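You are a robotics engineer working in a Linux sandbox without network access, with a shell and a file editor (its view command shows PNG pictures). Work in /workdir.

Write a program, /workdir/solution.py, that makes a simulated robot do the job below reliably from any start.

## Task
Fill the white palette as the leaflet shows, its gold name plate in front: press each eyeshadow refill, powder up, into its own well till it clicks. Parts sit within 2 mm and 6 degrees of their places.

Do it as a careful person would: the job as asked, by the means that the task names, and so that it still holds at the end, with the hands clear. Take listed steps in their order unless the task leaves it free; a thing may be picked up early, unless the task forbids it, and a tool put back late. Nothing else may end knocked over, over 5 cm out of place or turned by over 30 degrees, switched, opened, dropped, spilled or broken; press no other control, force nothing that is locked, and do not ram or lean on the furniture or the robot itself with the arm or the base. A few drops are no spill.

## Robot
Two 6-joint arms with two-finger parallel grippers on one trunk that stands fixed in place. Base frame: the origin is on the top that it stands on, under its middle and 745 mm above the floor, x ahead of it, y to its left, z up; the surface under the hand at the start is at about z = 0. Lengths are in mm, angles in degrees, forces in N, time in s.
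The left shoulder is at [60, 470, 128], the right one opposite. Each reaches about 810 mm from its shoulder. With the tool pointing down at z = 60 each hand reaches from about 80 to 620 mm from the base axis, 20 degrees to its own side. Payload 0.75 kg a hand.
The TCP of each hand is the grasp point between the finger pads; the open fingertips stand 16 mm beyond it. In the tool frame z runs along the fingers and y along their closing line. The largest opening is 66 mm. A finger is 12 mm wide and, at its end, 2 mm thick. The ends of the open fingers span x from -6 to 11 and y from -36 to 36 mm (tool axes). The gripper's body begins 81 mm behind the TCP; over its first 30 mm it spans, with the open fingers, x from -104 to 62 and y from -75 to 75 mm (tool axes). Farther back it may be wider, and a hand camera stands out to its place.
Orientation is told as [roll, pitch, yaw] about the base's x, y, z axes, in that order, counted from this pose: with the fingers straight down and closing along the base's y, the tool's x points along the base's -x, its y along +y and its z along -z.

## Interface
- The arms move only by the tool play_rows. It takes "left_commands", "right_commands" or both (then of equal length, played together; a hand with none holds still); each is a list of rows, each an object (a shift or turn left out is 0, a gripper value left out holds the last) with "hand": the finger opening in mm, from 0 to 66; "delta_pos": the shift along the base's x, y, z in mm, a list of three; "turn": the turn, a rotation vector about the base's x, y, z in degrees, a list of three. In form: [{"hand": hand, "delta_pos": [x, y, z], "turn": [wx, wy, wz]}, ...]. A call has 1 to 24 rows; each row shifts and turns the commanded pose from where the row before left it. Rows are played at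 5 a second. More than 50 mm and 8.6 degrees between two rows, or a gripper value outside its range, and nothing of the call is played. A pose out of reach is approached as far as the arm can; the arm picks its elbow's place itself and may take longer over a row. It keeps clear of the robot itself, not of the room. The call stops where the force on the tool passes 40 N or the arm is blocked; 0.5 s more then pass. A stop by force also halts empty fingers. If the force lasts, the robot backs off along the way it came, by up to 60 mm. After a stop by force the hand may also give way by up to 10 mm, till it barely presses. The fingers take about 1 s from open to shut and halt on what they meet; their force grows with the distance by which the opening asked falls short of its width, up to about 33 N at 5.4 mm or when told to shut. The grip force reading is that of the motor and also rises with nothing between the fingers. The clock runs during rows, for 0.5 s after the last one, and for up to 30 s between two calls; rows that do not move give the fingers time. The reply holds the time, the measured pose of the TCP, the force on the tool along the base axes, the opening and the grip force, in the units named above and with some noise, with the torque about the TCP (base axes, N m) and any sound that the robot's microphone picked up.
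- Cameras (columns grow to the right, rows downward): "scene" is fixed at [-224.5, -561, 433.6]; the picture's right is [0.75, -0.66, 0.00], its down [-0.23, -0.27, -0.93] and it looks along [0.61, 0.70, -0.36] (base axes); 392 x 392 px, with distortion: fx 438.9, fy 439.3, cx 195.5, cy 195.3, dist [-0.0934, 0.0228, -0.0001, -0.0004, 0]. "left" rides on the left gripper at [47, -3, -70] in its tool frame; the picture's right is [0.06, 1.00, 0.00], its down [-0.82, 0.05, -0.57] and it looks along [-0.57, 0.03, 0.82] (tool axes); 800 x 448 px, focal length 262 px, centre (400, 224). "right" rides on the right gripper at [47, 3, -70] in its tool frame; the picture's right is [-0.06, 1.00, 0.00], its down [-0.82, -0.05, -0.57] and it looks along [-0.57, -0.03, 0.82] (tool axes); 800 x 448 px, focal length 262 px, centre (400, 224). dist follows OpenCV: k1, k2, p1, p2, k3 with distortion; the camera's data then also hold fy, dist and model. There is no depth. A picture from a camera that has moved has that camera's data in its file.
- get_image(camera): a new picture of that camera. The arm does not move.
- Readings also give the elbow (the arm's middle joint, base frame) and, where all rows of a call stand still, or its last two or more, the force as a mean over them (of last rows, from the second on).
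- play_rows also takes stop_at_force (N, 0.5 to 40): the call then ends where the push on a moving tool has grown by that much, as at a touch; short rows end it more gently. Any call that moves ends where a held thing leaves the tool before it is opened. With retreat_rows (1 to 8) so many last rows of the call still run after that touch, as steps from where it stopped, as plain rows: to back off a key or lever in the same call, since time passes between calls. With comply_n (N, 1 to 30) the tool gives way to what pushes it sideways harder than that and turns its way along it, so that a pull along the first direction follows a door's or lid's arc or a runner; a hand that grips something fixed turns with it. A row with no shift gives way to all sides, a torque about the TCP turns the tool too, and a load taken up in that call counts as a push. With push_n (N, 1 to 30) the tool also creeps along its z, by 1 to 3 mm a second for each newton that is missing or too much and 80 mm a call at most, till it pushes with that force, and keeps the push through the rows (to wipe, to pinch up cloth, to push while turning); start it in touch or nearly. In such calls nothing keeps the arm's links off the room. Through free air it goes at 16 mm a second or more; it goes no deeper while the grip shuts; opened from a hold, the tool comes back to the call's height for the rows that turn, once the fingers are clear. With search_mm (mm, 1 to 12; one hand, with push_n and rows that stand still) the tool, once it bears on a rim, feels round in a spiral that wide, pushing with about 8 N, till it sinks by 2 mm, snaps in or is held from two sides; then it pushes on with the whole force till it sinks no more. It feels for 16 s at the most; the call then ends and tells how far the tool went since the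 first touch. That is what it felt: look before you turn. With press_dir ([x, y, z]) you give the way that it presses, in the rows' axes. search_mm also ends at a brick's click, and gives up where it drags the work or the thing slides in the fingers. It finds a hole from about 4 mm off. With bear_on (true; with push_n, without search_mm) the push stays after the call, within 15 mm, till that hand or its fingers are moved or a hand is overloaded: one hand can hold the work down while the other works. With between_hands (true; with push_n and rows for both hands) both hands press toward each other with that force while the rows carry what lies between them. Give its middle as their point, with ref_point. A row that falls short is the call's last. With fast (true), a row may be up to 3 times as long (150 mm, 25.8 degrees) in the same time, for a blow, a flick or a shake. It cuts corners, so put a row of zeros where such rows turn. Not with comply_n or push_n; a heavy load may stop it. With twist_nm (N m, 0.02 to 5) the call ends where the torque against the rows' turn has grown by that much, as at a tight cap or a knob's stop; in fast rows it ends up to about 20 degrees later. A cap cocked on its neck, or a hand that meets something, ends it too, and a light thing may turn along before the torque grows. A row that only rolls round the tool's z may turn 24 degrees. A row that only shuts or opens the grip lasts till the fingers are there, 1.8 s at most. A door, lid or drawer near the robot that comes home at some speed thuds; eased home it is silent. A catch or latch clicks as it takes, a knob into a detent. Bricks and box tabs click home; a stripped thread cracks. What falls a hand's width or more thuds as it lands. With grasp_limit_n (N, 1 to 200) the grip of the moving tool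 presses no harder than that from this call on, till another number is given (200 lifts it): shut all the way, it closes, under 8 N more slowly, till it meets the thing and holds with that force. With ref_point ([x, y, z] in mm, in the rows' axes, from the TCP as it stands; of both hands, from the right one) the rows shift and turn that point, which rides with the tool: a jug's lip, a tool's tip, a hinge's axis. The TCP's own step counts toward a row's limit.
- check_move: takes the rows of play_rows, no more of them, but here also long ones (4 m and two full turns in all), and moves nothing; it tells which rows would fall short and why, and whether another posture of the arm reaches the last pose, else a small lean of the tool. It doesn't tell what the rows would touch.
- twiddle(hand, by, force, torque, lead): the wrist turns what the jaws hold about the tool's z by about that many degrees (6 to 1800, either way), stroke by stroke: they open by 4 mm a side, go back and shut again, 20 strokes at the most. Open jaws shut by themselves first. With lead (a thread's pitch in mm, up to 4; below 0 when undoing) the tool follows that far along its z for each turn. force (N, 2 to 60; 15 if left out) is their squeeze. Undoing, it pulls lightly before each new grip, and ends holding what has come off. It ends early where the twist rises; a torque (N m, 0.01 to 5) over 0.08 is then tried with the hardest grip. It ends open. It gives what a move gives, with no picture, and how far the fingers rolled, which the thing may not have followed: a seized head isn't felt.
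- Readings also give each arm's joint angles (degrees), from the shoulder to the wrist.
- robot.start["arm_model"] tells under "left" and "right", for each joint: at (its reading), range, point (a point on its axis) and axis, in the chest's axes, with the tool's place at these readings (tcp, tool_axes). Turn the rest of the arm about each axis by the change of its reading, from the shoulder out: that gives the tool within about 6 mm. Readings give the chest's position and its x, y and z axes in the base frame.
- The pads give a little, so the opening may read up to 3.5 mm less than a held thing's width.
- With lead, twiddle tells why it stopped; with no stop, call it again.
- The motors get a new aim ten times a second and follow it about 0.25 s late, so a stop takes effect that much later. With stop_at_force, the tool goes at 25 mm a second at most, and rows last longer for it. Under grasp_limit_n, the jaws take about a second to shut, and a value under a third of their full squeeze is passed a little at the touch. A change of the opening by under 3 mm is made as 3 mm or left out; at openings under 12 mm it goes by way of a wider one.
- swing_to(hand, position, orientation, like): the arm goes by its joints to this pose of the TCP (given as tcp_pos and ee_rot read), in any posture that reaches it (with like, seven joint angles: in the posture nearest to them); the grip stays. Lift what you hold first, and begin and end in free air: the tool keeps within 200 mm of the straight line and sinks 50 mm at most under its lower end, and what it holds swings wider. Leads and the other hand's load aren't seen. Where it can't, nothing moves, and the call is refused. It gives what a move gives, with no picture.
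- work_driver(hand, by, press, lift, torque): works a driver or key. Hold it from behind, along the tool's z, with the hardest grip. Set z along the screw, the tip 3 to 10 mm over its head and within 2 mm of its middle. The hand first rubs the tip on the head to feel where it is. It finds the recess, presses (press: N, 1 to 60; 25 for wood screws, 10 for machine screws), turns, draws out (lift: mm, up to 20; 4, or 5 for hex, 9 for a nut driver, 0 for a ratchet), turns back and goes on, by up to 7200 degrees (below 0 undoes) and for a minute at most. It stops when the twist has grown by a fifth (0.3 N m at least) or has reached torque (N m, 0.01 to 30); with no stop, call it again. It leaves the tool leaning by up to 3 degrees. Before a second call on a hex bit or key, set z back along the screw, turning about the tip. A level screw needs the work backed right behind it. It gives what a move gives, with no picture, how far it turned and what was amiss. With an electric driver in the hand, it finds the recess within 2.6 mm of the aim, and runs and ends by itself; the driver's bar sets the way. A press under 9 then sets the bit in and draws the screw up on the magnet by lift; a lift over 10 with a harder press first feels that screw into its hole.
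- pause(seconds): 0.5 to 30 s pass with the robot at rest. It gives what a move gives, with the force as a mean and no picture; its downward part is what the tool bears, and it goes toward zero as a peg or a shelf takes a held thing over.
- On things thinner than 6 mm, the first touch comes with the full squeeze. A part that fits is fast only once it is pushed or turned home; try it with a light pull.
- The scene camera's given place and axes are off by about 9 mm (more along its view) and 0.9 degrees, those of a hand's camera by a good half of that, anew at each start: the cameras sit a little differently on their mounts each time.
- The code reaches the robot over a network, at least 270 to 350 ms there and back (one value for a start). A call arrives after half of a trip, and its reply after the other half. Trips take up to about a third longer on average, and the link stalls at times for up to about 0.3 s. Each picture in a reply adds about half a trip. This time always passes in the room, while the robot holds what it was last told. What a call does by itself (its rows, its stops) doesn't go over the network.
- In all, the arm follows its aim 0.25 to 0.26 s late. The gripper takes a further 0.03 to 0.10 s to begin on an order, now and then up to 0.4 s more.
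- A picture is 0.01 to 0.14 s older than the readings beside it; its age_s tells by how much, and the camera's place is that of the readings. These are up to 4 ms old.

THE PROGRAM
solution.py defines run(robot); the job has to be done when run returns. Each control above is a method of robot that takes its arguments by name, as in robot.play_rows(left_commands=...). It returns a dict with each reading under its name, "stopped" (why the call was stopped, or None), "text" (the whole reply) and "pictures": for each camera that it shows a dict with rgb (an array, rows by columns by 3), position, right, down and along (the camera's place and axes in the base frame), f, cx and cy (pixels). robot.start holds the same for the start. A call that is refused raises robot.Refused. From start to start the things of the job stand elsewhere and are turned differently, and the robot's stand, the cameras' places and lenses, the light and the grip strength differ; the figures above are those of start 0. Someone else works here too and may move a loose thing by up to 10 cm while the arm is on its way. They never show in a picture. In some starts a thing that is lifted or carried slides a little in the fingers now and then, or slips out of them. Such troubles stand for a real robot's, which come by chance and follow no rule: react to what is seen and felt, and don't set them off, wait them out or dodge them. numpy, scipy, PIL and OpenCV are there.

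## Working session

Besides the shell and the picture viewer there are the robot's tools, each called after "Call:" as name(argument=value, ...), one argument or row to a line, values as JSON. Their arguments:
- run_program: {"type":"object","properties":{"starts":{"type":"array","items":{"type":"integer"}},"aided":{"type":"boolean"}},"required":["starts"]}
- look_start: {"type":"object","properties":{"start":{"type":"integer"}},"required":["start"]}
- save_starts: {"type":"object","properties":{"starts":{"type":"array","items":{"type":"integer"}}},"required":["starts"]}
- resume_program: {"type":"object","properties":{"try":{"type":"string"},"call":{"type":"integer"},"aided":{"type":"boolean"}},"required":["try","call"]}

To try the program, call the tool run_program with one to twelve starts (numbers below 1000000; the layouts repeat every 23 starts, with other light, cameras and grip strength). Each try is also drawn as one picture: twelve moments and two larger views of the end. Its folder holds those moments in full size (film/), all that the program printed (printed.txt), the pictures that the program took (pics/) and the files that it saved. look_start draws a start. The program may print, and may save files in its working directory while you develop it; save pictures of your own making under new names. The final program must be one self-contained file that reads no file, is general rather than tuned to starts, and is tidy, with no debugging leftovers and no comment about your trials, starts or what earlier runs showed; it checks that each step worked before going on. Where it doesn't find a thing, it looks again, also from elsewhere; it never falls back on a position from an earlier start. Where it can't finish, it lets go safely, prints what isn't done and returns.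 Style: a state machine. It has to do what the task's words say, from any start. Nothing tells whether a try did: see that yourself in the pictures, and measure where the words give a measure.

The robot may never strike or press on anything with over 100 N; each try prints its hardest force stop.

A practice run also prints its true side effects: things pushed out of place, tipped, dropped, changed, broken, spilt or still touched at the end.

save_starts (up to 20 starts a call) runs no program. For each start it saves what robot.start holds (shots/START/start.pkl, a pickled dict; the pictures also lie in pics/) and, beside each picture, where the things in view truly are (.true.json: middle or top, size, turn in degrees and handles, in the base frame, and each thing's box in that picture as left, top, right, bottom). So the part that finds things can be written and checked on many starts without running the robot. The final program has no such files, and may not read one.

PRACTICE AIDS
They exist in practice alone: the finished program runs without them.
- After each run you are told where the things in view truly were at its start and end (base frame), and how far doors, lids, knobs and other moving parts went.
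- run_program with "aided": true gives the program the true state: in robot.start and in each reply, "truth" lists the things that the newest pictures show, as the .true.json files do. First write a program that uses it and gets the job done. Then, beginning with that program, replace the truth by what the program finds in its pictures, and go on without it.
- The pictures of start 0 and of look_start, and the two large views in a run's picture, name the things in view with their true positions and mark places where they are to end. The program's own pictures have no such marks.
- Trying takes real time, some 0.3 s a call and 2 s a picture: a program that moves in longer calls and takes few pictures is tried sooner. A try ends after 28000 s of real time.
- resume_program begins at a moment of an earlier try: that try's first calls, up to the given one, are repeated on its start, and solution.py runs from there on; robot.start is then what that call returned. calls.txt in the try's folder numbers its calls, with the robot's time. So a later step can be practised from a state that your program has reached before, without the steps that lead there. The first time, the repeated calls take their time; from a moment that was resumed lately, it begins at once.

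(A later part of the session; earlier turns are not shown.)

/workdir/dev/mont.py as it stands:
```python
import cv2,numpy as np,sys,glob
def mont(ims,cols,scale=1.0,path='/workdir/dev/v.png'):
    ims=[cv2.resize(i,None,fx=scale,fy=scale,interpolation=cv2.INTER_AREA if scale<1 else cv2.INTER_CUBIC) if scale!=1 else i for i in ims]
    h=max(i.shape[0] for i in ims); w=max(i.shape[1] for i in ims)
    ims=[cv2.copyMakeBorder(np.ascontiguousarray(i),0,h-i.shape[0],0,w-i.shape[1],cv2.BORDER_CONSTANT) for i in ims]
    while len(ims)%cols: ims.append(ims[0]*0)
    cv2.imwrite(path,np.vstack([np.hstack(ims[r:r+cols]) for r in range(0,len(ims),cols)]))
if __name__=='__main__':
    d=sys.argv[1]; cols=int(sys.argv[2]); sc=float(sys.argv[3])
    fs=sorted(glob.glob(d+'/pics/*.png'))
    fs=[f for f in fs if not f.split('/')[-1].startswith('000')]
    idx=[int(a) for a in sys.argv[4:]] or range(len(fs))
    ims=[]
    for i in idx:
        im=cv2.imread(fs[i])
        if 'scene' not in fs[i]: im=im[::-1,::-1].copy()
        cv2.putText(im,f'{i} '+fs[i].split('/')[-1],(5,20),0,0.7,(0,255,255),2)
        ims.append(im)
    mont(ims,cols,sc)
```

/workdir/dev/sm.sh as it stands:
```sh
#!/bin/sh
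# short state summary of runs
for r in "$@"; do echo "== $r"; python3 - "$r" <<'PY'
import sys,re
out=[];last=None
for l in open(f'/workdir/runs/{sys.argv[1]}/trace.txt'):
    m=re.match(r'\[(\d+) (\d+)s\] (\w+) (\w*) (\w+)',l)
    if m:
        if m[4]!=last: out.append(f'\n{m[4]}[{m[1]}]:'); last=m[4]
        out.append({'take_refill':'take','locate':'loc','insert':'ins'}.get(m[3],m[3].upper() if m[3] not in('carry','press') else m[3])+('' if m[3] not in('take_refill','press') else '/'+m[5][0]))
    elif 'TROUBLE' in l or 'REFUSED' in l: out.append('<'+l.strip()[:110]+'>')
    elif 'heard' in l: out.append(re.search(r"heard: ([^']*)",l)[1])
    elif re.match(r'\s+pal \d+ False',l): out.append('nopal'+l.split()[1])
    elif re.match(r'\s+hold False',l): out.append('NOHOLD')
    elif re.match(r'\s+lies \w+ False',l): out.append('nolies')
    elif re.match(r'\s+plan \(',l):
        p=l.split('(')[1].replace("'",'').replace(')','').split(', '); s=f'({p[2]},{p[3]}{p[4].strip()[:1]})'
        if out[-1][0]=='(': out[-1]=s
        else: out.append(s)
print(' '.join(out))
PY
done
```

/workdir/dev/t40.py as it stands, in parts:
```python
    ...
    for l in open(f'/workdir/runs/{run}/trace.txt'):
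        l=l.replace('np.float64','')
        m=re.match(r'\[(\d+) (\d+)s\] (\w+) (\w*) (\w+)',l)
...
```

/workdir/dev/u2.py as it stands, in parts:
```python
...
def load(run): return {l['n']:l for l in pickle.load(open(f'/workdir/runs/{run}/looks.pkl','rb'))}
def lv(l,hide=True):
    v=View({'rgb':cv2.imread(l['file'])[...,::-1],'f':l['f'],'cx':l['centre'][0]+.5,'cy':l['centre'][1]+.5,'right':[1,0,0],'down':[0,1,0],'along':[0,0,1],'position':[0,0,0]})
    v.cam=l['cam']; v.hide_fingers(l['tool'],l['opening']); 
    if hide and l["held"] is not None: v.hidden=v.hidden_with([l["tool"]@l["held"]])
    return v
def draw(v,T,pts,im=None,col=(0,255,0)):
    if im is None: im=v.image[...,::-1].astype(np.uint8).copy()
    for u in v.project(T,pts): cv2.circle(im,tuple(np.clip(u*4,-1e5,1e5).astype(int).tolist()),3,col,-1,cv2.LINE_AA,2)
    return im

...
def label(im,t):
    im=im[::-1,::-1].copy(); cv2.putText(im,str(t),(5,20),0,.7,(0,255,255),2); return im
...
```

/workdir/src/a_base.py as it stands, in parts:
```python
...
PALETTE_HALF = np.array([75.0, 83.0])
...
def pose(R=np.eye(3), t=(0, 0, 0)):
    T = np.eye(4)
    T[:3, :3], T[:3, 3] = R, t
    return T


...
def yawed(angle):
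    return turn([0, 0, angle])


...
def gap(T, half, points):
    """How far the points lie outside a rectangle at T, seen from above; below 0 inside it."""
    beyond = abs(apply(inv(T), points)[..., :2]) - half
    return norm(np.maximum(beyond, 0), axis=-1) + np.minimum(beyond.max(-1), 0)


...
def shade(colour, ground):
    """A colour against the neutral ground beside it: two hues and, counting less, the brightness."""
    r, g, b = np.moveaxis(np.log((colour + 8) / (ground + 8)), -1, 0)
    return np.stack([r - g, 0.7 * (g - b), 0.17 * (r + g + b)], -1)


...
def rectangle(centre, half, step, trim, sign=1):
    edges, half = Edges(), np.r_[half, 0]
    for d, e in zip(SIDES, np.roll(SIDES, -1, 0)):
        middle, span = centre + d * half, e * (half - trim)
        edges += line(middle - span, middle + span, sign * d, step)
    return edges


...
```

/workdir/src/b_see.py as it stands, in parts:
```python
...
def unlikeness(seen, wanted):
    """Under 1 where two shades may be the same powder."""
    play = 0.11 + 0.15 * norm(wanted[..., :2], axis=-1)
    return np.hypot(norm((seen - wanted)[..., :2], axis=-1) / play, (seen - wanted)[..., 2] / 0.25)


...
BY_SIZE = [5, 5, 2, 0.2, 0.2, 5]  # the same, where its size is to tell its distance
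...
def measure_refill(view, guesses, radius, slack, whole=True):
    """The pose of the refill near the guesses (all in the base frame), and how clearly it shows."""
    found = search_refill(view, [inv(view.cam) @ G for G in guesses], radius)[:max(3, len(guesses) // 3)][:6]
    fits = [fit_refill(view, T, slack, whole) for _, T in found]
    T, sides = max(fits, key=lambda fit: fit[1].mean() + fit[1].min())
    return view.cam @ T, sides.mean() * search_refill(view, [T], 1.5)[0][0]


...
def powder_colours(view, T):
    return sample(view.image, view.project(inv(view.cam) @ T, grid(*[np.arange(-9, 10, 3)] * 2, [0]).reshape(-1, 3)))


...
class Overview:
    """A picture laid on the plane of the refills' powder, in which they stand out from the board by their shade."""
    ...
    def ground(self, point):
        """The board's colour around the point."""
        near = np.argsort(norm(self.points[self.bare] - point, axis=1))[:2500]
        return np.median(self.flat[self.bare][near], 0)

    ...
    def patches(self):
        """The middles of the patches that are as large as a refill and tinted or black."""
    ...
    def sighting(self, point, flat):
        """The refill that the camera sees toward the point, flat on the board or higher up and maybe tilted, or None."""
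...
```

Call:
run_program(
  starts=[48,49,51,52,54,55,79,60,61,66,67,68],
  aided=true,
)

```text
start 48: the program ran to its end; ended at 505 s after 235 calls; force stops 0; side effects: none; picture: runs/024_start48/film.png
truly, at the start (base frame, mm): white refill palette middle [297.0, -90.0, 17.0], turned -90.0 degrees; cream eyeshadow refill middle [365.0, -315.0, 16.0], turned -90.0 degrees; pink eyeshadow refill middle [228.0, 68.0, 16.0], turned 82.0 degrees; gold eyeshadow refill middle [245.0, -245.0, 16.0], turned -90.0 degrees; orange eyeshadow refill middle [365.0, 135.0, 16.0], turned -90.0 degrees; red eyeshadow refill middle [365.0, 65.0, 16.0], turned -90.0 degrees; purple eyeshadow refill middle [245.0, -315.0, 16.0], turned -90.0 degrees; teal eyeshadow refill middle [245.0, 135.0, 16.0], turned -90.0 degrees; brown eyeshadow refill middle [365.0, -245.0, 16.0], turned -90.0 degrees; black eyeshadow refill middle [305.0, 100.0, 16.0], turned -90.0 degrees; grey work board middle [325.0, -90.0, 5.0], turned -90.0 degrees; palette leaflet middle [592.0, -90.0, 133.0], turned -90.0 degrees
truly, at the end (base frame, mm): white refill palette middle [314.0, -79.0, 17.0], turned -88.0 degrees; cream eyeshadow refill middle [366.0, -32.0, 25.0], turned 1.0 degrees; pink eyeshadow refill middle [368.0, -78.0, 25.0], turned 91.0 degrees; gold eyeshadow refill middle [369.0, -124.0, 25.0], turned -89.0 degrees; orange eyeshadow refill middle [320.0, -33.0, 25.0], turned -178.0 degrees; red eyeshadow refill middle [322.0, -79.0, 25.0], turned -89.0 degrees; purple eyeshadow refill middle [323.0, -125.0, 25.0], turned 2.0 degrees; teal eyeshadow refill middle [275.0, -35.0, 25.0], turned -88.0 degrees; brown eyeshadow refill middle [276.0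, -81.0, 25.0], turned 1.0 degrees; black eyeshadow refill middle [277.0, -126.0, 25.0], turned -89.0 degrees; grey work board middle [325.0, -90.0, 5.0], turned -90.0 degrees
All refills have clicked into their wells.
calls 235 t 505 cpu 50

start 49: the program ran to its end; ended at 536 s after 254 calls; force stops 0; side effects: none; picture: runs/024_start49/film.png
truly, at the start (base frame, mm): white refill palette middle [297.0, 60.0, 17.0], turned -90.0 degrees; cream eyeshadow refill middle [365.0, -165.0, 16.0], turned -90.0 degrees; pink eyeshadow refill middle [233.0, 201.0, 16.0], turned -39.0 degrees; gold eyeshadow refill middle [245.0, -95.0, 16.0], turned -90.0 degrees; orange eyeshadow refill middle [365.0, 285.0, 16.0], turned -90.0 degrees; red eyeshadow refill middle [351.0, 197.0, 16.0], turned 117.0 degrees; purple eyeshadow refill middle [245.0, -165.0, 16.0], turned -90.0 degrees; teal eyeshadow refill middle [226.0, 277.0, 16.0], turned -93.0 degrees; brown eyeshadow refill middle [355.0, -114.0, 16.0], turned -79.0 degrees; black eyeshadow refill middle [305.0, 250.0, 16.0], turned -90.0 degrees; grey work board middle [325.0, 60.0, 5.0], turned -90.0 degrees; palette leaflet middle [596.0, 51.0, 133.0], turned -89.0 degrees
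truly, at the end (base frame, mm): white refill palette middle [310.0, 52.0, 17.0], turned -91.0 degrees; cream eyeshadow refill middle [365.0, 97.0, 25.0], turned 0.0 degrees; pink eyeshadow refill middle [364.0, 51.0, 25.0], turned -91.0 degrees; gold eyeshadow refill middle [364.0, 5.0, 25.0], turned -91.0 degrees; orange eyeshadow refill middle [319.0, 98.0, 25.0], turned 180.0 degrees; red eyeshadow refill middle [318.0, 52.0, 25.0], turned 89.0 degrees; purple eyeshadow refill middle [318.0, 6.0, 25.0], turned -91.0 degrees; teal eyeshadow refill middle [273.0, 98.0, 25.0], turned -90.0 degrees; brown eyeshadow refill middle [272.0, 52.0, 25.0], turned -1.0 degrees; black eyeshadow refill middle [272.0, 6.0, 25.0], turned 180.0 degrees; grey work board middle [325.0, 60.0, 5.0], turned -90.0 degrees
All refills have clicked into their wells.
calls 254 t 536 cpu 46

start 51: the program ran to its end; ended at 457 s after 225 calls; force stops 0; side effects: none; picture: runs/024_start51/film.png
truly, at the start (base frame, mm): white refill palette middle [297.0, -40.0, 17.0], turned -90.0 degrees; cream eyeshadow refill middle [380.0, -259.0, 16.0], turned 161.0 degrees; pink eyeshadow refill middle [245.0, 115.0, 16.0], turned -90.0 degrees; gold eyeshadow refill middle [253.0, -191.0, 16.0], turned -60.0 degrees; orange eyeshadow refill middle [365.0, 185.0, 16.0], turned -90.0 degrees; red eyeshadow refill middle [365.0, 115.0, 16.0], turned -90.0 degrees; purple eyeshadow refill middle [245.0, -265.0, 16.0], turned -90.0 degrees; teal eyeshadow refill middle [245.0, 185.0, 16.0], turned -90.0 degrees; brown eyeshadow refill middle [365.0, -195.0, 16.0], turned -90.0 degrees; black eyeshadow refill middle [305.0, 150.0, 16.0], turned -90.0 degrees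; grey work board middle [325.0, -40.0, 5.0], turned -90.0 degrees; palette leaflet middle [592.0, -40.0, 133.0], turned -90.0 degrees
truly, at the end (base frame, mm): white refill palette middle [313.0, -40.0, 17.0], turned -89.0 degrees; cream eyeshadow refill middle [366.0, 7.0, 25.0], turned -179.0 degrees; pink eyeshadow refill middle [367.0, -39.0, 25.0], turned -89.0 degrees; gold eyeshadow refill middle [367.0, -85.0, 25.0], turned 0.0 degrees; orange eyeshadow refill middle [320.0, 7.0, 25.0], turned -178.0 degrees; red eyeshadow refill middle [321.0, -39.0, 25.0], turned -89.0 degrees; purple eyeshadow refill middle [321.0, -85.0, 25.0], turned -90.0 degrees; teal eyeshadow refill middle [274.0, 6.0, 25.0], turned -88.0 degrees; brown eyeshadow refill middle [275.0, -40.0, 25.0], turned 0.0 degrees; black eyeshadow refill middle [275.0, -86.0, 25.0], turned -90.0 degrees
All refills have clicked into their wells.
calls 225 t 457 cpu 43

start 52: the program ran to its end; ended at 491 s after 230 calls; force stops 0; side effects: none; picture: runs/024_start52/film.png
truly, at the start (base frame, mm): white refill palette middle [297.0, -40.0, 17.0], turned -90.0 degrees; cream eyeshadow refill middle [349.0, -249.0, 16.0], turned 64.0 degrees; pink eyeshadow refill middle [245.0, 115.0, 16.0], turned -90.0 degrees; gold eyeshadow refill middle [245.0, -195.0, 16.0], turned -90.0 degrees; orange eyeshadow refill middle [365.0, 185.0, 16.0], turned -90.0 degrees; red eyeshadow refill middle [365.0, 115.0, 16.0], turned -90.0 degrees; purple eyeshadow refill middle [245.0, -265.0, 16.0], turned -90.0 degrees; teal eyeshadow refill middle [251.0, 167.0, 16.0], turned -75.0 degrees; brown eyeshadow refill middle [365.0, -195.0, 16.0], turned -90.0 degrees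; black eyeshadow refill middle [305.0, 150.0, 16.0], turned -90.0 degrees; grey work board middle [325.0, -40.0, 5.0], turned -90.0 degrees; palette leaflet middle [600.0, -23.0, 133.0], turned -90.0 degrees
truly, at the end (base frame, mm): white refill palette middle [311.0, -37.0, 17.0], turned -88.0 degrees; cream eyeshadow refill middle [363.0, 11.0, 25.0], turned 92.0 degrees; pink eyeshadow refill middle [365.0, -35.0, 25.0], turned -89.0 degrees; gold eyeshadow refill middle [366.0, -81.0, 25.0], turned -89.0 degrees; orange eyeshadow refill middle [317.0, 10.0, 25.0], turned -177.0 degrees; red eyeshadow refill middle [319.0, -36.0, 25.0], turned -88.0 degrees; purple eyeshadow refill middle [320.0, -82.0, 25.0], turned 1.0 degrees; teal eyeshadow refill middle [271.0, 8.0, 25.0], turned -88.0 degrees; brown eyeshadow refill middle [273.0, -38.0, 25.0], turned 2.0 degrees; black eyeshadow refill middle [274.0, -84.0, 25.0], turned -88.0 degrees
All refills have clicked into their wells.
calls 230 t 491 cpu 47

start 54: the program ran to its end; ended at 512 s after 244 calls; force stops 0; side effects: none; picture: runs/024_start54/film.png
truly, at the start (base frame, mm): white refill palette middle [297.0, 60.0, 17.0], turned -90.0 degrees; cream eyeshadow refill middle [365.0, -165.0, 16.0], turned -90.0 degrees; pink eyeshadow refill middle [245.0, 215.0, 16.0], turned -90.0 degrees; gold eyeshadow refill middle [245.0, -95.0, 16.0], turned -90.0 degrees; orange eyeshadow refill middle [365.0, 285.0, 16.0], turned -90.0 degrees; red eyeshadow refill middle [365.0, 215.0, 16.0], turned -90.0 degrees; purple eyeshadow refill middle [245.0, -165.0, 16.0], turned -90.0 degrees; teal eyeshadow refill middle [245.0, 285.0, 16.0], turned -90.0 degrees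; brown eyeshadow refill middle [368.0, -84.0, 16.0], turned 178.0 degrees; black eyeshadow refill middle [305.0, 250.0, 16.0], turned -90.0 degrees; grey work board middle [325.0, 60.0, 5.0], turned -90.0 degrees; palette leaflet middle [592.0, 60.0, 133.0], turned -90.0 degrees
truly, at the end (base frame, mm): white refill palette middle [310.0, 53.0, 17.0], turned -91.0 degrees; cream eyeshadow refill middle [365.0, 98.0, 25.0], turned -90.0 degrees; pink eyeshadow refill middle [364.0, 52.0, 25.0], turned -90.0 degrees; gold eyeshadow refill middle [364.0, 6.0, 25.0], turned -91.0 degrees; orange eyeshadow refill middle [319.0, 99.0, 25.0], turned 180.0 degrees; red eyeshadow refill middle [318.0, 53.0, 25.0], turned 179.0 degrees; purple eyeshadow refill middle [318.0, 7.0, 25.0], turned -91.0 degrees; teal eyeshadow refill middle [273.0, 99.0, 25.0], turned 179.0 degrees; brown eyeshadow refill middle [272.0, 53.0, 25.0], turned 178.0 degrees; black eyeshadow refill middle [272.0, 7.0, 25.0], turned 179.0 degrees; grey work board middle [325.0, 60.0, 5.0], turned -90.0 degrees
All refills have clicked into their wells.
calls 244 t 512 cpu 46

start 55: the program ran to its end; ended at 492 s after 226 calls; force stops 0; side effects: none; picture: runs/024_start55/film.png
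truly, at the start (base frame, mm): white refill palette middle [297.0, 10.0, 17.0], turned -90.0 degrees; cream eyeshadow refill middle [365.0, -215.0, 16.0], turned -90.0 degrees; pink eyeshadow refill middle [245.0, 165.0, 16.0], turned -90.0 degrees; gold eyeshadow refill middle [245.0, -145.0, 16.0], turned -90.0 degrees; orange eyeshadow refill middle [378.0, 218.0, 16.0], turned -82.0 degrees; red eyeshadow refill middle [365.0, 165.0, 16.0], turned -90.0 degrees; purple eyeshadow refill middle [245.0, -215.0, 16.0], turned -90.0 degrees; teal eyeshadow refill middle [245.0, 235.0, 16.0], turned -90.0 degrees; brown eyeshadow refill middle [361.0, -163.0, 16.0], turned 78.0 degrees; black eyeshadow refill middle [305.0, 200.0, 16.0], turned -90.0 degrees; grey work board middle [325.0, 10.0, 5.0], turned -90.0 degrees; palette leaflet middle [594.0, 21.0, 133.0], turned -90.0 degrees
truly, at the end (base frame, mm): white refill palette middle [310.0, 7.0, 17.0], turned -89.0 degrees; cream eyeshadow refill middle [364.0, 54.0, 25.0], turned 0.0 degrees; pink eyeshadow refill middle [364.0, 8.0, 25.0], turned -89.0 degrees; gold eyeshadow refill middle [365.0, -38.0, 25.0], turned -90.0 degrees; orange eyeshadow refill middle [318.0, 53.0, 25.0], turned -89.0 degrees; red eyeshadow refill middle [318.0, 7.0, 25.0], turned -90.0 degrees; purple eyeshadow refill middle [319.0, -39.0, 25.0], turned -90.0 degrees; teal eyeshadow refill middle [272.0, 53.0, 25.0], turned -88.0 degrees; brown eyeshadow refill middle [272.0, 7.0, 25.0], turned 91.0 degrees; black eyeshadow refill middle [273.0, -39.0, 25.0], turned -89.0 degrees
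All refills have clicked into their wells.
calls 226 t 492 cpu 43

start 79: the program ran to its end; ended at 556 s after 257 calls; force stops 0; side effects: none; picture: runs/024_start79/film.png
truly, at the start (base frame, mm): white refill palette middle [296.0, 125.0, 17.0], turned 76.0 degrees; cream eyeshadow refill middle [368.0, -95.0, 16.0], turned -149.0 degrees; pink eyeshadow refill middle [245.0, 265.0, 16.0], turned -90.0 degrees; gold eyeshadow refill middle [245.0, -45.0, 16.0], turned -90.0 degrees; orange eyeshadow refill middle [365.0, 335.0, 16.0], turned -90.0 degrees; red eyeshadow refill middle [353.0, 264.0, 16.0], turned 92.0 degrees; purple eyeshadow refill middle [245.0, -115.0, 16.0], turned -90.0 degrees; teal eyeshadow refill middle [245.0, 335.0, 16.0], turned -90.0 degrees; brown eyeshadow refill middle [365.0, -45.0, 16.0], turned -90.0 degrees; black eyeshadow refill middle [305.0, 300.0, 16.0], turned -90.0 degrees; grey work board middle [325.0, 110.0, 5.0], turned -90.0 degrees; palette leaflet middle [592.0, 110.0, 133.0], turned -90.0 degrees
truly, at the end (base frame, mm): white refill palette middle [313.0, 109.0, 17.0], turned -95.0 degrees; cream eyeshadow refill middle [370.0, 151.0, 25.0], turned -95.0 degrees; pink eyeshadow refill middle [366.0, 105.0, 25.0], turned -94.0 degrees; gold eyeshadow refill middle [363.0, 59.0, 25.0], turned -93.0 degrees; orange eyeshadow refill middle [324.0, 155.0, 25.0], turned 176.0 degrees; red eyeshadow refill middle [320.0, 109.0, 25.0], turned -3.0 degrees; purple eyeshadow refill middle [317.0, 63.0, 25.0], turned -95.0 degrees; teal eyeshadow refill middle [278.0, 158.0, 25.0], turned 176.0 degrees; brown eyeshadow refill middle [275.0, 112.0, 25.0], turned -94.0 degrees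; black eyeshadow refill middle [271.0, 67.0, 25.0], turned 176.0 degrees; grey work board middle [325.0, 110.0, 5.0], turned -90.0 degrees
All refills have clicked into their wells.
calls 257 t 556 cpu 58

start 60: the program ran to its end; ended at 528 s after 246 calls; force stops 0; side effects: none; picture: runs/024_start60/film.png
truly, at the start (base frame, mm): white refill palette middle [297.0, 60.0, 17.0], turned -90.0 degrees; cream eyeshadow refill middle [365.0, -165.0, 16.0], turned -90.0 degrees; pink eyeshadow refill middle [253.0, 231.0, 16.0], turned 28.0 degrees; gold eyeshadow refill middle [245.0, -95.0, 16.0], turned -90.0 degrees; orange eyeshadow refill middle [365.0, 285.0, 16.0], turned -90.0 degrees; red eyeshadow refill middle [378.0, 224.0, 16.0], turned 54.0 degrees; purple eyeshadow refill middle [259.0, -175.0, 16.0], turned -157.0 degrees; teal eyeshadow refill middle [245.0, 285.0, 16.0], turned -90.0 degrees; brown eyeshadow refill middle [365.0, -95.0, 16.0], turned -90.0 degrees; black eyeshadow refill middle [305.0, 250.0, 16.0], turned -90.0 degrees; grey work board middle [325.0, 60.0, 5.0], turned -90.0 degrees; palette leaflet middle [596.0, 74.0, 133.0], turned -91.0 degrees
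truly, at the end (base frame, mm): white refill palette middle [312.0, 51.0, 17.0], turned -91.0 degrees; cream eyeshadow refill middle [367.0, 96.0, 25.0], turned 0.0 degrees; pink eyeshadow refill middle [366.0, 50.0, 25.0], turned -1.0 degrees; gold eyeshadow refill middle [364.0, 4.0, 25.0], turned -90.0 degrees; orange eyeshadow refill middle [321.0, 97.0, 25.0], turned 180.0 degrees; red eyeshadow refill middle [320.0, 51.0, 25.0], turned -2.0 degrees; purple eyeshadow refill middle [318.0, 5.0, 25.0], turned -92.0 degrees; teal eyeshadow refill middle [275.0, 98.0, 25.0], turned 180.0 degrees; brown eyeshadow refill middle [274.0, 52.0, 25.0], turned -91.0 degrees; black eyeshadow refill middle [273.0, 6.0, 25.0], turned 179.0 degrees; grey work board middle [325.0, 60.0, 5.0], turned -90.0 degrees
All refills have clicked into their wells.
calls 246 t 528 cpu 47

start 61: the program ran to its end; ended at 510 s after 243 calls; force stops 0; side effects: none; picture: runs/024_start61/film.png
truly, at the start (base frame, mm): white refill palette middle [297.0, 60.0, 17.0], turned -90.0 degrees; cream eyeshadow refill middle [365.0, -165.0, 16.0], turned -90.0 degrees; pink eyeshadow refill middle [245.0, 215.0, 16.0], turned -90.0 degrees; gold eyeshadow refill middle [245.0, -95.0, 16.0], turned -90.0 degrees; orange eyeshadow refill middle [365.0, 285.0, 16.0], turned -90.0 degrees; red eyeshadow refill middle [351.0, 197.0, 16.0], turned -150.0 degrees; purple eyeshadow refill middle [228.0, -154.0, 16.0], turned 36.0 degrees; teal eyeshadow refill middle [245.0, 285.0, 16.0], turned -90.0 degrees; brown eyeshadow refill middle [360.0, -105.0, 16.0], turned -49.0 degrees; black eyeshadow refill middle [305.0, 250.0, 16.0], turned -90.0 degrees; grey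 work board middle [325.0, 60.0, 5.0], turned -90.0 degrees; palette leaflet middle [594.0, 29.0, 133.0], turned -90.0 degrees
truly, at the end (base frame, mm): white refill palette middle [310.0, 50.0, 17.0], turned -92.0 degrees; cream eyeshadow refill middle [365.0, 94.0, 25.0], turned -1.0 degrees; pink eyeshadow refill middle [364.0, 48.0, 25.0], turned -91.0 degrees; gold eyeshadow refill middle [362.0, 2.0, 25.0], turned -91.0 degrees; orange eyeshadow refill middle [319.0, 95.0, 25.0], turned 179.0 degrees; red eyeshadow refill middle [318.0, 49.0, 25.0], turned 179.0 degrees; purple eyeshadow refill middle [316.0, 3.0, 25.0], turned 88.0 degrees; teal eyeshadow refill middle [273.0, 97.0, 25.0], turned 179.0 degrees; brown eyeshadow refill middle [272.0, 51.0, 25.0], turned -3.0 degrees; black eyeshadow refill middle [271.0, 5.0, 25.0], turned 180.0 degrees; grey work board middle [325.0, 60.0, 5.0], turned -90.0 degrees
All refills have clicked into their wells.
calls 243 t 509 cpu 48

start 66: the program ran to its end; ended at 562 s after 257 calls; force stops 0; side effects: none; picture: runs/024_start66/film.png
truly, at the start (base frame, mm): white refill palette middle [297.0, 10.0, 17.0], turned -90.0 degrees; cream eyeshadow refill middle [365.0, -215.0, 16.0], turned -90.0 degrees; pink eyeshadow refill middle [245.0, 165.0, 16.0], turned -90.0 degrees; gold eyeshadow refill middle [245.0, -145.0, 16.0], turned -90.0 degrees; orange eyeshadow refill middle [365.0, 235.0, 16.0], turned -90.0 degrees; red eyeshadow refill middle [365.0, 165.0, 16.0], turned -90.0 degrees; purple eyeshadow refill middle [245.0, -215.0, 16.0], turned -90.0 degrees; teal eyeshadow refill middle [238.0, 224.0, 16.0], turned -151.0 degrees; brown eyeshadow refill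 middle [365.0, -145.0, 16.0], turned -90.0 degrees; black eyeshadow refill middle [305.0, 200.0, 16.0], turned -90.0 degrees; grey work board middle [325.0, 10.0, 5.0], turned -90.0 degrees; palette leaflet middle [597.0, 10.0, 133.0], turned -90.0 degrees
truly, at the end (base frame, mm): white refill palette middle [310.0, 6.0, 17.0], turned -90.0 degrees; cream eyeshadow refill middle [364.0, 52.0, 25.0], turned 0.0 degrees; pink eyeshadow refill middle [364.0, 6.0, 25.0], turned -89.0 degrees; gold eyeshadow refill middle [365.0, -40.0, 25.0], turned 0.0 degrees; orange eyeshadow refill middle [318.0, 52.0, 25.0], turned -180.0 degrees; red eyeshadow refill middle [318.0, 6.0, 25.0], turned -89.0 degrees; purple eyeshadow refill middle [319.0, -40.0, 25.0], turned -89.0 degrees; teal eyeshadow refill middle [272.0, 51.0, 25.0], turned -178.0 degrees; brown eyeshadow refill middle [272.0, 5.0, 25.0], turned -90.0 degrees; black eyeshadow refill middle [273.0, -41.0, 25.0], turned -89.0 degrees
take_refill: the refill is not where it was
All refills have clicked into their wells.
calls 257 t 562 cpu 56

start 67: the program ran to its end; ended at 500 s after 240 calls; force stops 0; side effects: none; picture: runs/024_start67/film.png
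truly, at the start (base frame, mm): white refill palette middle [297.0, -90.0, 17.0], turned -90.0 degrees; cream eyeshadow refill middle [365.0, -315.0, 16.0], turned -90.0 degrees; pink eyeshadow refill middle [245.0, 65.0, 16.0], turned -90.0 degrees; gold eyeshadow refill middle [238.0, -229.0, 16.0], turned 167.0 degrees; orange eyeshadow refill middle [365.0, 135.0, 16.0], turned -90.0 degrees; red eyeshadow refill middle [365.0, 65.0, 16.0], turned -90.0 degrees; purple eyeshadow refill middle [245.0, -315.0, 16.0], turned -90.0 degrees; teal eyeshadow refill middle [245.0, 135.0, 16.0], turned -90.0 degrees; brown eyeshadow refill middle [381.0, -231.0, 16.0], turned -57.0 degrees; black eyeshadow refill middle [305.0, 100.0, 16.0], turned -90.0 degrees; grey work board middle [325.0, -90.0, 5.0], turned -90.0 degrees; palette leaflet middle [595.0, -89.0, 133.0], turned -90.0 degrees
truly, at the end (base frame, mm): white refill palette middle [315.0, -76.0, 17.0], turned -89.0 degrees; cream eyeshadow refill middle [369.0, -30.0, 25.0], turned 0.0 degrees; pink eyeshadow refill middle [369.0, -76.0, 25.0], turned -90.0 degrees; gold eyeshadow refill middle [370.0, -122.0, 25.0], turned -180.0 degrees; orange eyeshadow refill middle [323.0, -30.0, 25.0], turned -89.0 degrees; red eyeshadow refill middle [323.0, -76.0, 25.0], turned -89.0 degrees; purple eyeshadow refill middle [324.0, -122.0, 25.0], turned -1.0 degrees; teal eyeshadow refill middle [277.0, -31.0, 25.0], turned -88.0 degrees; brown eyeshadow refill middle [277.0, -77.0, 25.0], turned 1.0 degrees; black eyeshadow refill middle [278.0, -123.0, 25.0], turned -90.0 degrees; grey work board middle [325.0, -90.0, 5.0], turned -90.0 degrees
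All refills have clicked into their wells.
calls 240 t 500 cpu 50

start 68: the program ran to its end; ended at 532 s after 247 calls; force stops 0; side effects: none; picture: runs/024_start68/film.png
truly, at the start (base frame, mm): white refill palette middle [297.0, 60.0, 17.0], turned -90.0 degrees; cream eyeshadow refill middle [365.0, -165.0, 16.0], turned -90.0 degrees; pink eyeshadow refill middle [245.0, 215.0, 16.0], turned -90.0 degrees; gold eyeshadow refill middle [245.0, -95.0, 16.0], turned -90.0 degrees; orange eyeshadow refill middle [365.0, 285.0, 16.0], turned -90.0 degrees; red eyeshadow refill middle [365.0, 215.0, 16.0], turned -90.0 degrees; purple eyeshadow refill middle [245.0, -165.0, 16.0], turned -90.0 degrees; teal eyeshadow refill middle [245.0, 285.0, 16.0], turned -90.0 degrees; brown eyeshadow refill middle [365.0, -95.0, 16.0], turned -90.0 degrees; black eyeshadow refill middle [305.0, 250.0, 16.0], turned -90.0 degrees; grey work board middle [325.0, 60.0, 5.0], turned -90.0 degrees; palette leaflet middle [592.0, 60.0, 133.0], turned -90.0 degrees
truly, at the end (base frame, mm): white refill palette middle [312.0, 51.0, 17.0], turned -92.0 degrees; cream eyeshadow refill middle [367.0, 95.0, 25.0], turned -92.0 degrees; pink eyeshadow refill middle [366.0, 49.0, 25.0], turned -92.0 degrees; gold eyeshadow refill middle [364.0, 3.0, 25.0], turned -93.0 degrees; orange eyeshadow refill middle [321.0, 96.0, 25.0], turned 179.0 degrees; red eyeshadow refill middle [320.0, 50.0, 25.0], turned 178.0 degrees; purple eyeshadow refill middle [318.0, 4.0, 25.0], turned -92.0 degrees; teal eyeshadow refill middle [276.0, 98.0, 25.0], turned 178.0 degrees; brown eyeshadow refill middle [274.0, 52.0, 25.0], turned -92.0 degrees; black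 eyeshadow refill middle [272.0, 6.0, 25.0], turned 179.0 degrees; grey work board middle [325.0, 60.0, 5.0], turned -90.0 degrees
All refills have clicked into their wells.
calls 247 t 531 cpu 44
```

```bash
cd /workdir/dev; sh sm.sh $(cd ../runs; ls -d 024_*) | sed 's/nopal[0-9]* //g' | grep -v -E '^\w+\[[0-9]+\]: loc \([0-9]+,[0-9]+\) (\([0-9]+,[0-9]+\) )?take/. carry ins press/. snap $' | grep -v '^$' | grep -v 'INSPECT FINISH' | grep -v 'BEGIN SURVEY $'; python3 t40.py $(cd ../runs; ls -d 024_*) | awk '$8>8.5 || $14<1.1 || $12!=0 || NF<20'
```

```text
== 024_start48
[229]: INSPECT nolies FINISH
== 024_start49
cream[67]: loc (0,44r) (0,44r) take/r SET_DOWN loc (12,44) (12,44) take/l carry ins press/l snap 
== 024_start51
== 024_start52
black[148]: loc (24,44) take/l carry SEEK_PALETTE carry ins press/l snap 
[224]: INSPECT nolies FINISH
== 024_start54
cream[50]: loc (0,44r) (0,44r) take/r SET_DOWN loc (12,44) (12,44) take/l carry ins press/l snap 
[239]: INSPECT nolies FINISH
== 024_start55
[221]: INSPECT nolies FINISH
== 024_start60
cream[57]: loc (0,44r) (0,44r) take/r SET_DOWN loc (12,44) (0,44) take/l carry ins press/l snap 
[241]: INSPECT nolies FINISH
== 024_start61
cream[52]: loc (0,44r) (0,44r) take/r SET_DOWN loc (12,44) (0,44) take/l carry ins press/l snap 
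[238]: INSPECT nolies FINISH
== 024_start66
gold[9]: loc (12,44) take/r <TROUBLE the refill is not where it was> RECOVER SURVEY nolies nolies loc (12,44) (12,44) take/r carry ins press/r snap 
cream[70]: loc (0,44r) (0,44r) take/r SET_DOWN loc (12,44) (12,44) take/l carry ins press/l snap 
[252]: INSPECT nolies FINISH
== 024_start67
orange[131]: loc (12,44) SURVEY loc (12,44) (12,44) take/l carry ins press/l snap 
[234]: INSPECT nolies FINISH
== 024_start68
cream[56]: loc (0,44r) take/r SET_DOWN loc (12,44) (0,44) take/l carry ins press/l snap 
[242]: INSPECT nolies FINISH
== 024_start79
[0]: BEGIN SURVEY TURN_PALETTE 
purple[101]: loc (24,44) SURVEY loc (12,44) (24,44) take/l carry ins press/l snap 
[252]: INSPECT nolies FINISH
024_start51 163 black 24 depth 7.8 eff 9.8 x -0.1 dpitch 0.0 in 1.7 aside 3.4 tilt 0.0 drag 2 0
0 58 depth [1.1 3.7 5.  6.8 7.3] x [-1.8 -1.4 -0.6 -0.1  0.7] in [1.4 1.8 2.5 3.6 4.4]
12 41 depth [2.1 4.5 5.8 7.1 7.5] x [-2.6 -1.4 -0.3  0.7  1.9] in [1.6 1.8 2.3 3.4 4. ]
24 9 depth [4.5 4.7 6.9 7.3 7.8] x [-1.8 -1.6 -0.3  0.4  1.2] in [1.7 2.2 2.4 3.8 3.9]
```

View /workdir/runs/024_start79/film.png

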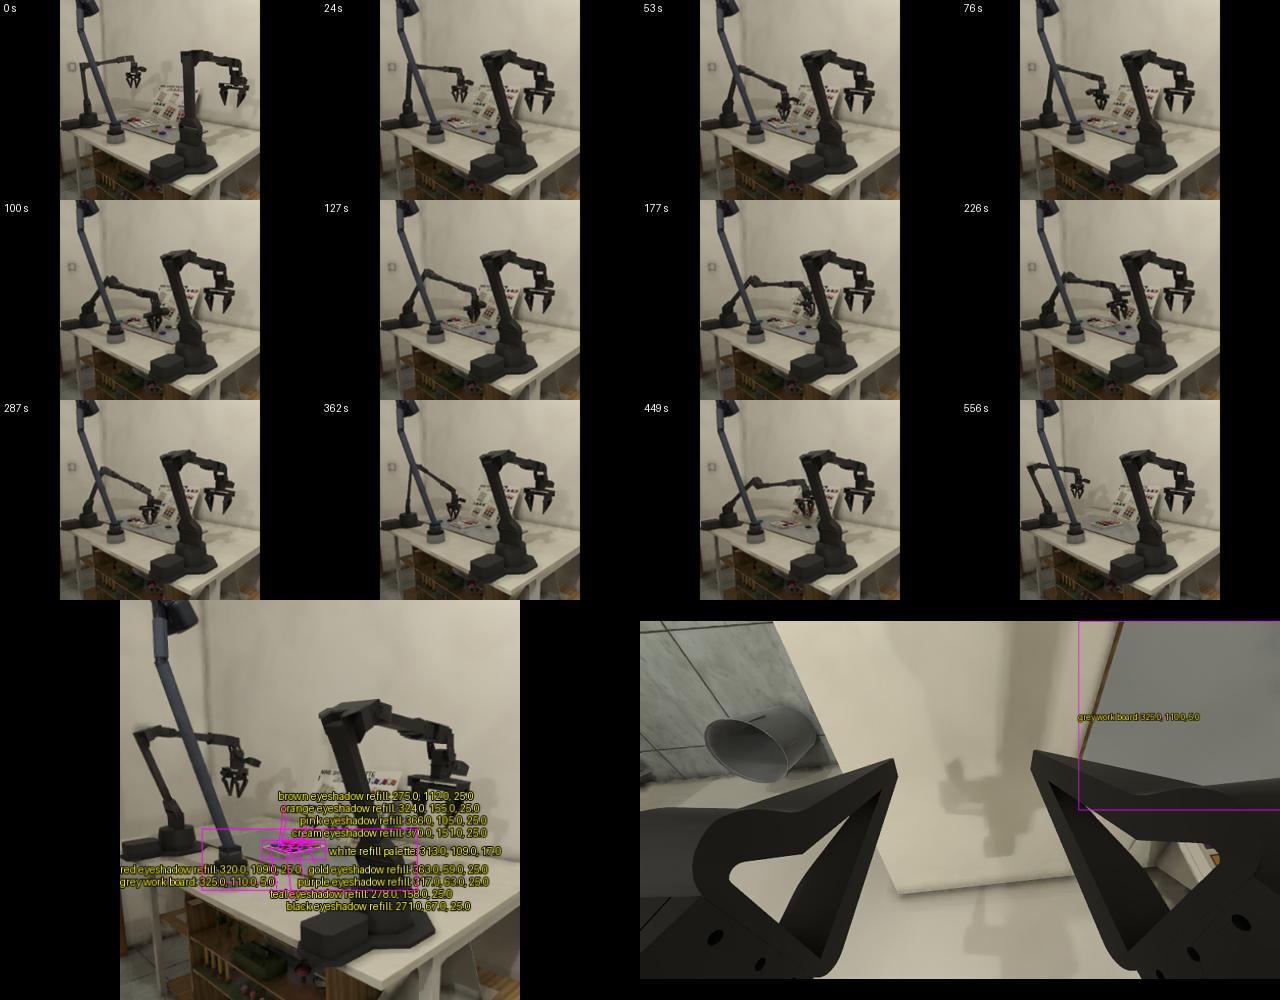

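```bash
cd /workdir; t(){ sed 's/np.float64//g; s/array//g' runs/$1/trace.txt | cut -c1-200; }; t 024_start67 | grep -A8 'locate orange' | head -12; t 024_start79 | grep -A8 'locate purple' | head -12;  t 024_start52 | grep -B4 -A4 'seek_pal'; t 024_start66 | grep -B4 -A14 TROUBLE; cd dev; for r in 67 79 52; do python3 replay.py ../runs/024_start$r & done; wait
```

```text
[131 272s] locate orange right
     plan ('left', -7, 12, 44, '')
     pal 134 False true ([309.0, -77.0, 17.0], -88.0)
     stock {'brown': (377, -233), 'black': (306, 99), 'teal': (245, 131)} true ([413.0, 183.0, 16.0], -73.0, 0)
[134 280s] survey orange left
     pal 136 (([312.7, -82.6]), (-86.0), ([1.8, 0.6]), (0.5)) true ([309.0, -77.0, 17.0], -88.0)
     stock {'brown': (377, -233), 'black': (304, 95), 'teal': (245, 131), 'orange': (410, 181)} true ([413.0, 183.0, 16.0], -73.0, 0)
[136 288s] locate orange left
     plan ('left', -71, 12, 44, '')
     pal 138 False true ([309.0, -77.0, 17.0], -88.0)
     stock {'brown': (377, -233), 'black': (307, 93), 'teal': (245, 131), 'orange': (413, 181)} true ([413.0, 183.0, 16.0], -73.0, 0)
     plan ('left', -71, 12, 44, '')
[101 220s] locate purple left
     plan ('left', -86, 24, 44, '')
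     pal 104 False true ([302.0, 120.0, 17.0], -95.0)
     stock {'black': (305, 308), 'teal': (241, 346), 'brown': (369, -31), 'orange': (363, 337), 'red': (356, 275)} true ([245.0, -115.0, 16.0], -90.0, 0)
[104 227s] survey purple left
     pal 106 False true ([302.0, 120.0, 17.0], -95.0)
     stock {'black': (305, 308), 'teal': (241, 346), 'brown': (369, -31), 'orange': (363, 337), 'red': (356, 275)} true ([245.0, -115.0, 16.0], -90.0, 0)
     pal 109 (([301.3, 130. ]), (-95.3), ([-1. ,  4.3]), (2.3)) true ([302.0, 120.0, 17.0], -95.0)
     stock {'black': (305, 308), 'teal': (241, 346), 'brown': (365, -36), 'orange': (363, 337), 'red': (356, 275), 'purple': (244, -106)} true ([245.0, -115.0, 16.0], -90.0, 0)
[109 246s] locate purple right
     plan ('left', -90, 12, 44, '')
     pal 112 False true ([302.0, 120.0, 17.0], -95.0)
     plan ('left', -86, 24, 44, '')
[150 312s] take_refill black left
[157 326s] carry black left
     pal 159 False true ([307.0, -35.0, 17.0], -88.0)
[159 329s] seek_palette black left
     pal 161 (([304. , -36.1]), (-86.1), ([ 3.1, -2.7]), (-2.0)) true ([307.0, -35.0, 17.0], -88.0)
[161 337s] carry black left
     pal 163 (([304.1, -34.8]), (-85.6), ([ 2.3, -3. ]), (-5.0)) true ([307.0, -35.0, 17.0], -88.0)
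     hold True [-0.3  0.  -0.9  0.   0.4  0. ] at [-12.  -10.8  49.6] [-9.1  8.6 -0.1] z [32.3 36.8 37.1] 28.8
     pal 12 (([289. ,  16.5]), (-86.9), ([1. , 2.4]), (1.0)) true ([297.0, 10.0, 17.0], -90.0)
     stock {'pink': (249, 175), 'black': (307, 214), 'teal': (238, 234), 'purple': (250, -211), 'brown': (365, -136), 'cream': (371, -207), 'orange': (365, 253), 'red': (370, 182), 'gold': (246, -141)
     plan ('right', 94, 12, 44, '')
[12 43s] take_refill gold right
   TROUBLE the refill is not where it was
[14 47s] recover gold right
[15 49s] survey gold right
     pal 17 (([290.4,  17. ]), (-87.1), ([0.6, 2.2]), (0.4)) true ([297.0, 10.0, 17.0], -90.0)
     lies gold False ([324.0, -157.0, 16.0], -112.0, 0)
     stock {'pink': (249, 175), 'black': (307, 214), 'teal': (238, 234), 'purple': (250, -211), 'brown': (365, -136), 'cream': (370, -204), 'orange': (365, 253), 'red': (370, 182)} true ([324.0, -157.
     pal 19 (([291.4,  16.9]), (-87.3), ([1.2, 2.4]), (0.4)) true ([297.0, 10.0, 17.0], -90.0)
     lies gold False ([324.0, -157.0, 16.0], -112.0, 0)
     stock {'pink': (249, 175), 'black': (307, 214), 'teal': (238, 234), 'purple': (250, -211), 'brown': (365, -136), 'cream': (370, -204), 'orange': (365, 253), 'red': (370, 182)} true ([324.0, -157.
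     pal 22 (([290.9,  15.9]), (-87.2), ([0.2, 2.6]), (-0.1)) true ([297.0, 10.0, 17.0], -90.0)
     stock {'pink': (249, 175), 'black': (307, 214), 'teal': (238, 234), 'purple': (250, -212), 'brown': (366, -136), 'cream': (371, -206), 'orange': (365, 253), 'red': (370, 182), 'gold': (327, -150)
[22 70s] locate gold right
     plan ('right', -20, 12, 44, '')
     pal 24 False true ([297.0, 10.0, 17.0], -90.0)
     stock {'pink': (249, 175), 'black': (307, 214), 'teal': (238, 234), 'purple': (250, -212), 'brown': (365, -138), 'cream': (371, -206), 'orange': (365, 253), 'red': (370, 182), 'gold': (324, -153)
All refills have clicked into their wells.
All refills have clicked into their wells.
All refills have clicked into their wells.
```

```bash
cd /workdir/dev; cat > t50.py <<'E'
from u2 import *
ims=[]
for run,n in (('024_start79',104),('024_start79',106),('024_start52',159),('024_start67',134)):
    l=load(run)[n]; v=lv(l); O=Overview(v,l['palette']); im=v.image[...,::-1].astype(np.uint8).copy()
    print(run,n,v.cam[:3,3])
    if l['held'] is None:
      for p in O.patches():
        if gap(l['palette'],PALETTE_HALF,p)>5:
            T,c=measure_refill(v,[pose(yawed(y),p) for y in range(0,90,10)],9,BY_SIZE); s=O.sighting(p,True)
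            sh=shade(powder_colours(v,T),O.ground(p)); t=np.median(sh,0)
            if c>.2: print('  ',p,T[:3,3],'%.2f'%c,s is not None,t,np.percentile(norm(sh-t,axis=1),80),unlikeness(t,l['shades']))
            draw(v,inv(v.cam)@T,rectangle(np.zeros(3),(13.2,13.2),2,0).points,im,(0,255,0) if s else (0,0,255))
    ims.append(cv2.resize(label(im,n),None,fx=.8,fy=.8))
cv2.imwrite('v.png',np.vstack([np.hstack(ims[:2]),np.hstack(ims[2:])]))
E
python3 t50.py
```

```text
024_start79 104 [243.79 -34.72 151.97]
   [ 250. -104.   22.] [ 250.28 -100.02   16.46] 0.29 False [ 0.43 -0.47 -0.23] 0.24421279 [5.15 2.31 5.54 0.16 2.8  3.96 5.12 3.5  5.74]
024_start79 106 [225.43 -38.79 167.71]
   [ 250. -104.   22.] [ 250.7  -106.9    14.91] 1.18 False [ 0.45 -0.48 -0.23] 0.03968686 [5.23 2.35 5.68 0.24 2.79 4.   5.29 3.61 5.82]
024_start52 159 [274.65 -15.9  144.19]
024_start67 134 [308.16 145.13 161.52]
   [400. 180.  22.] [401.49 178.75  24.89] 0.35 False [ 0.7   0.43 -0.26] 0.22537532 [2.36 3.2  5.58 4.6  2.17 0.56 7.43 3.16 6.78]
```

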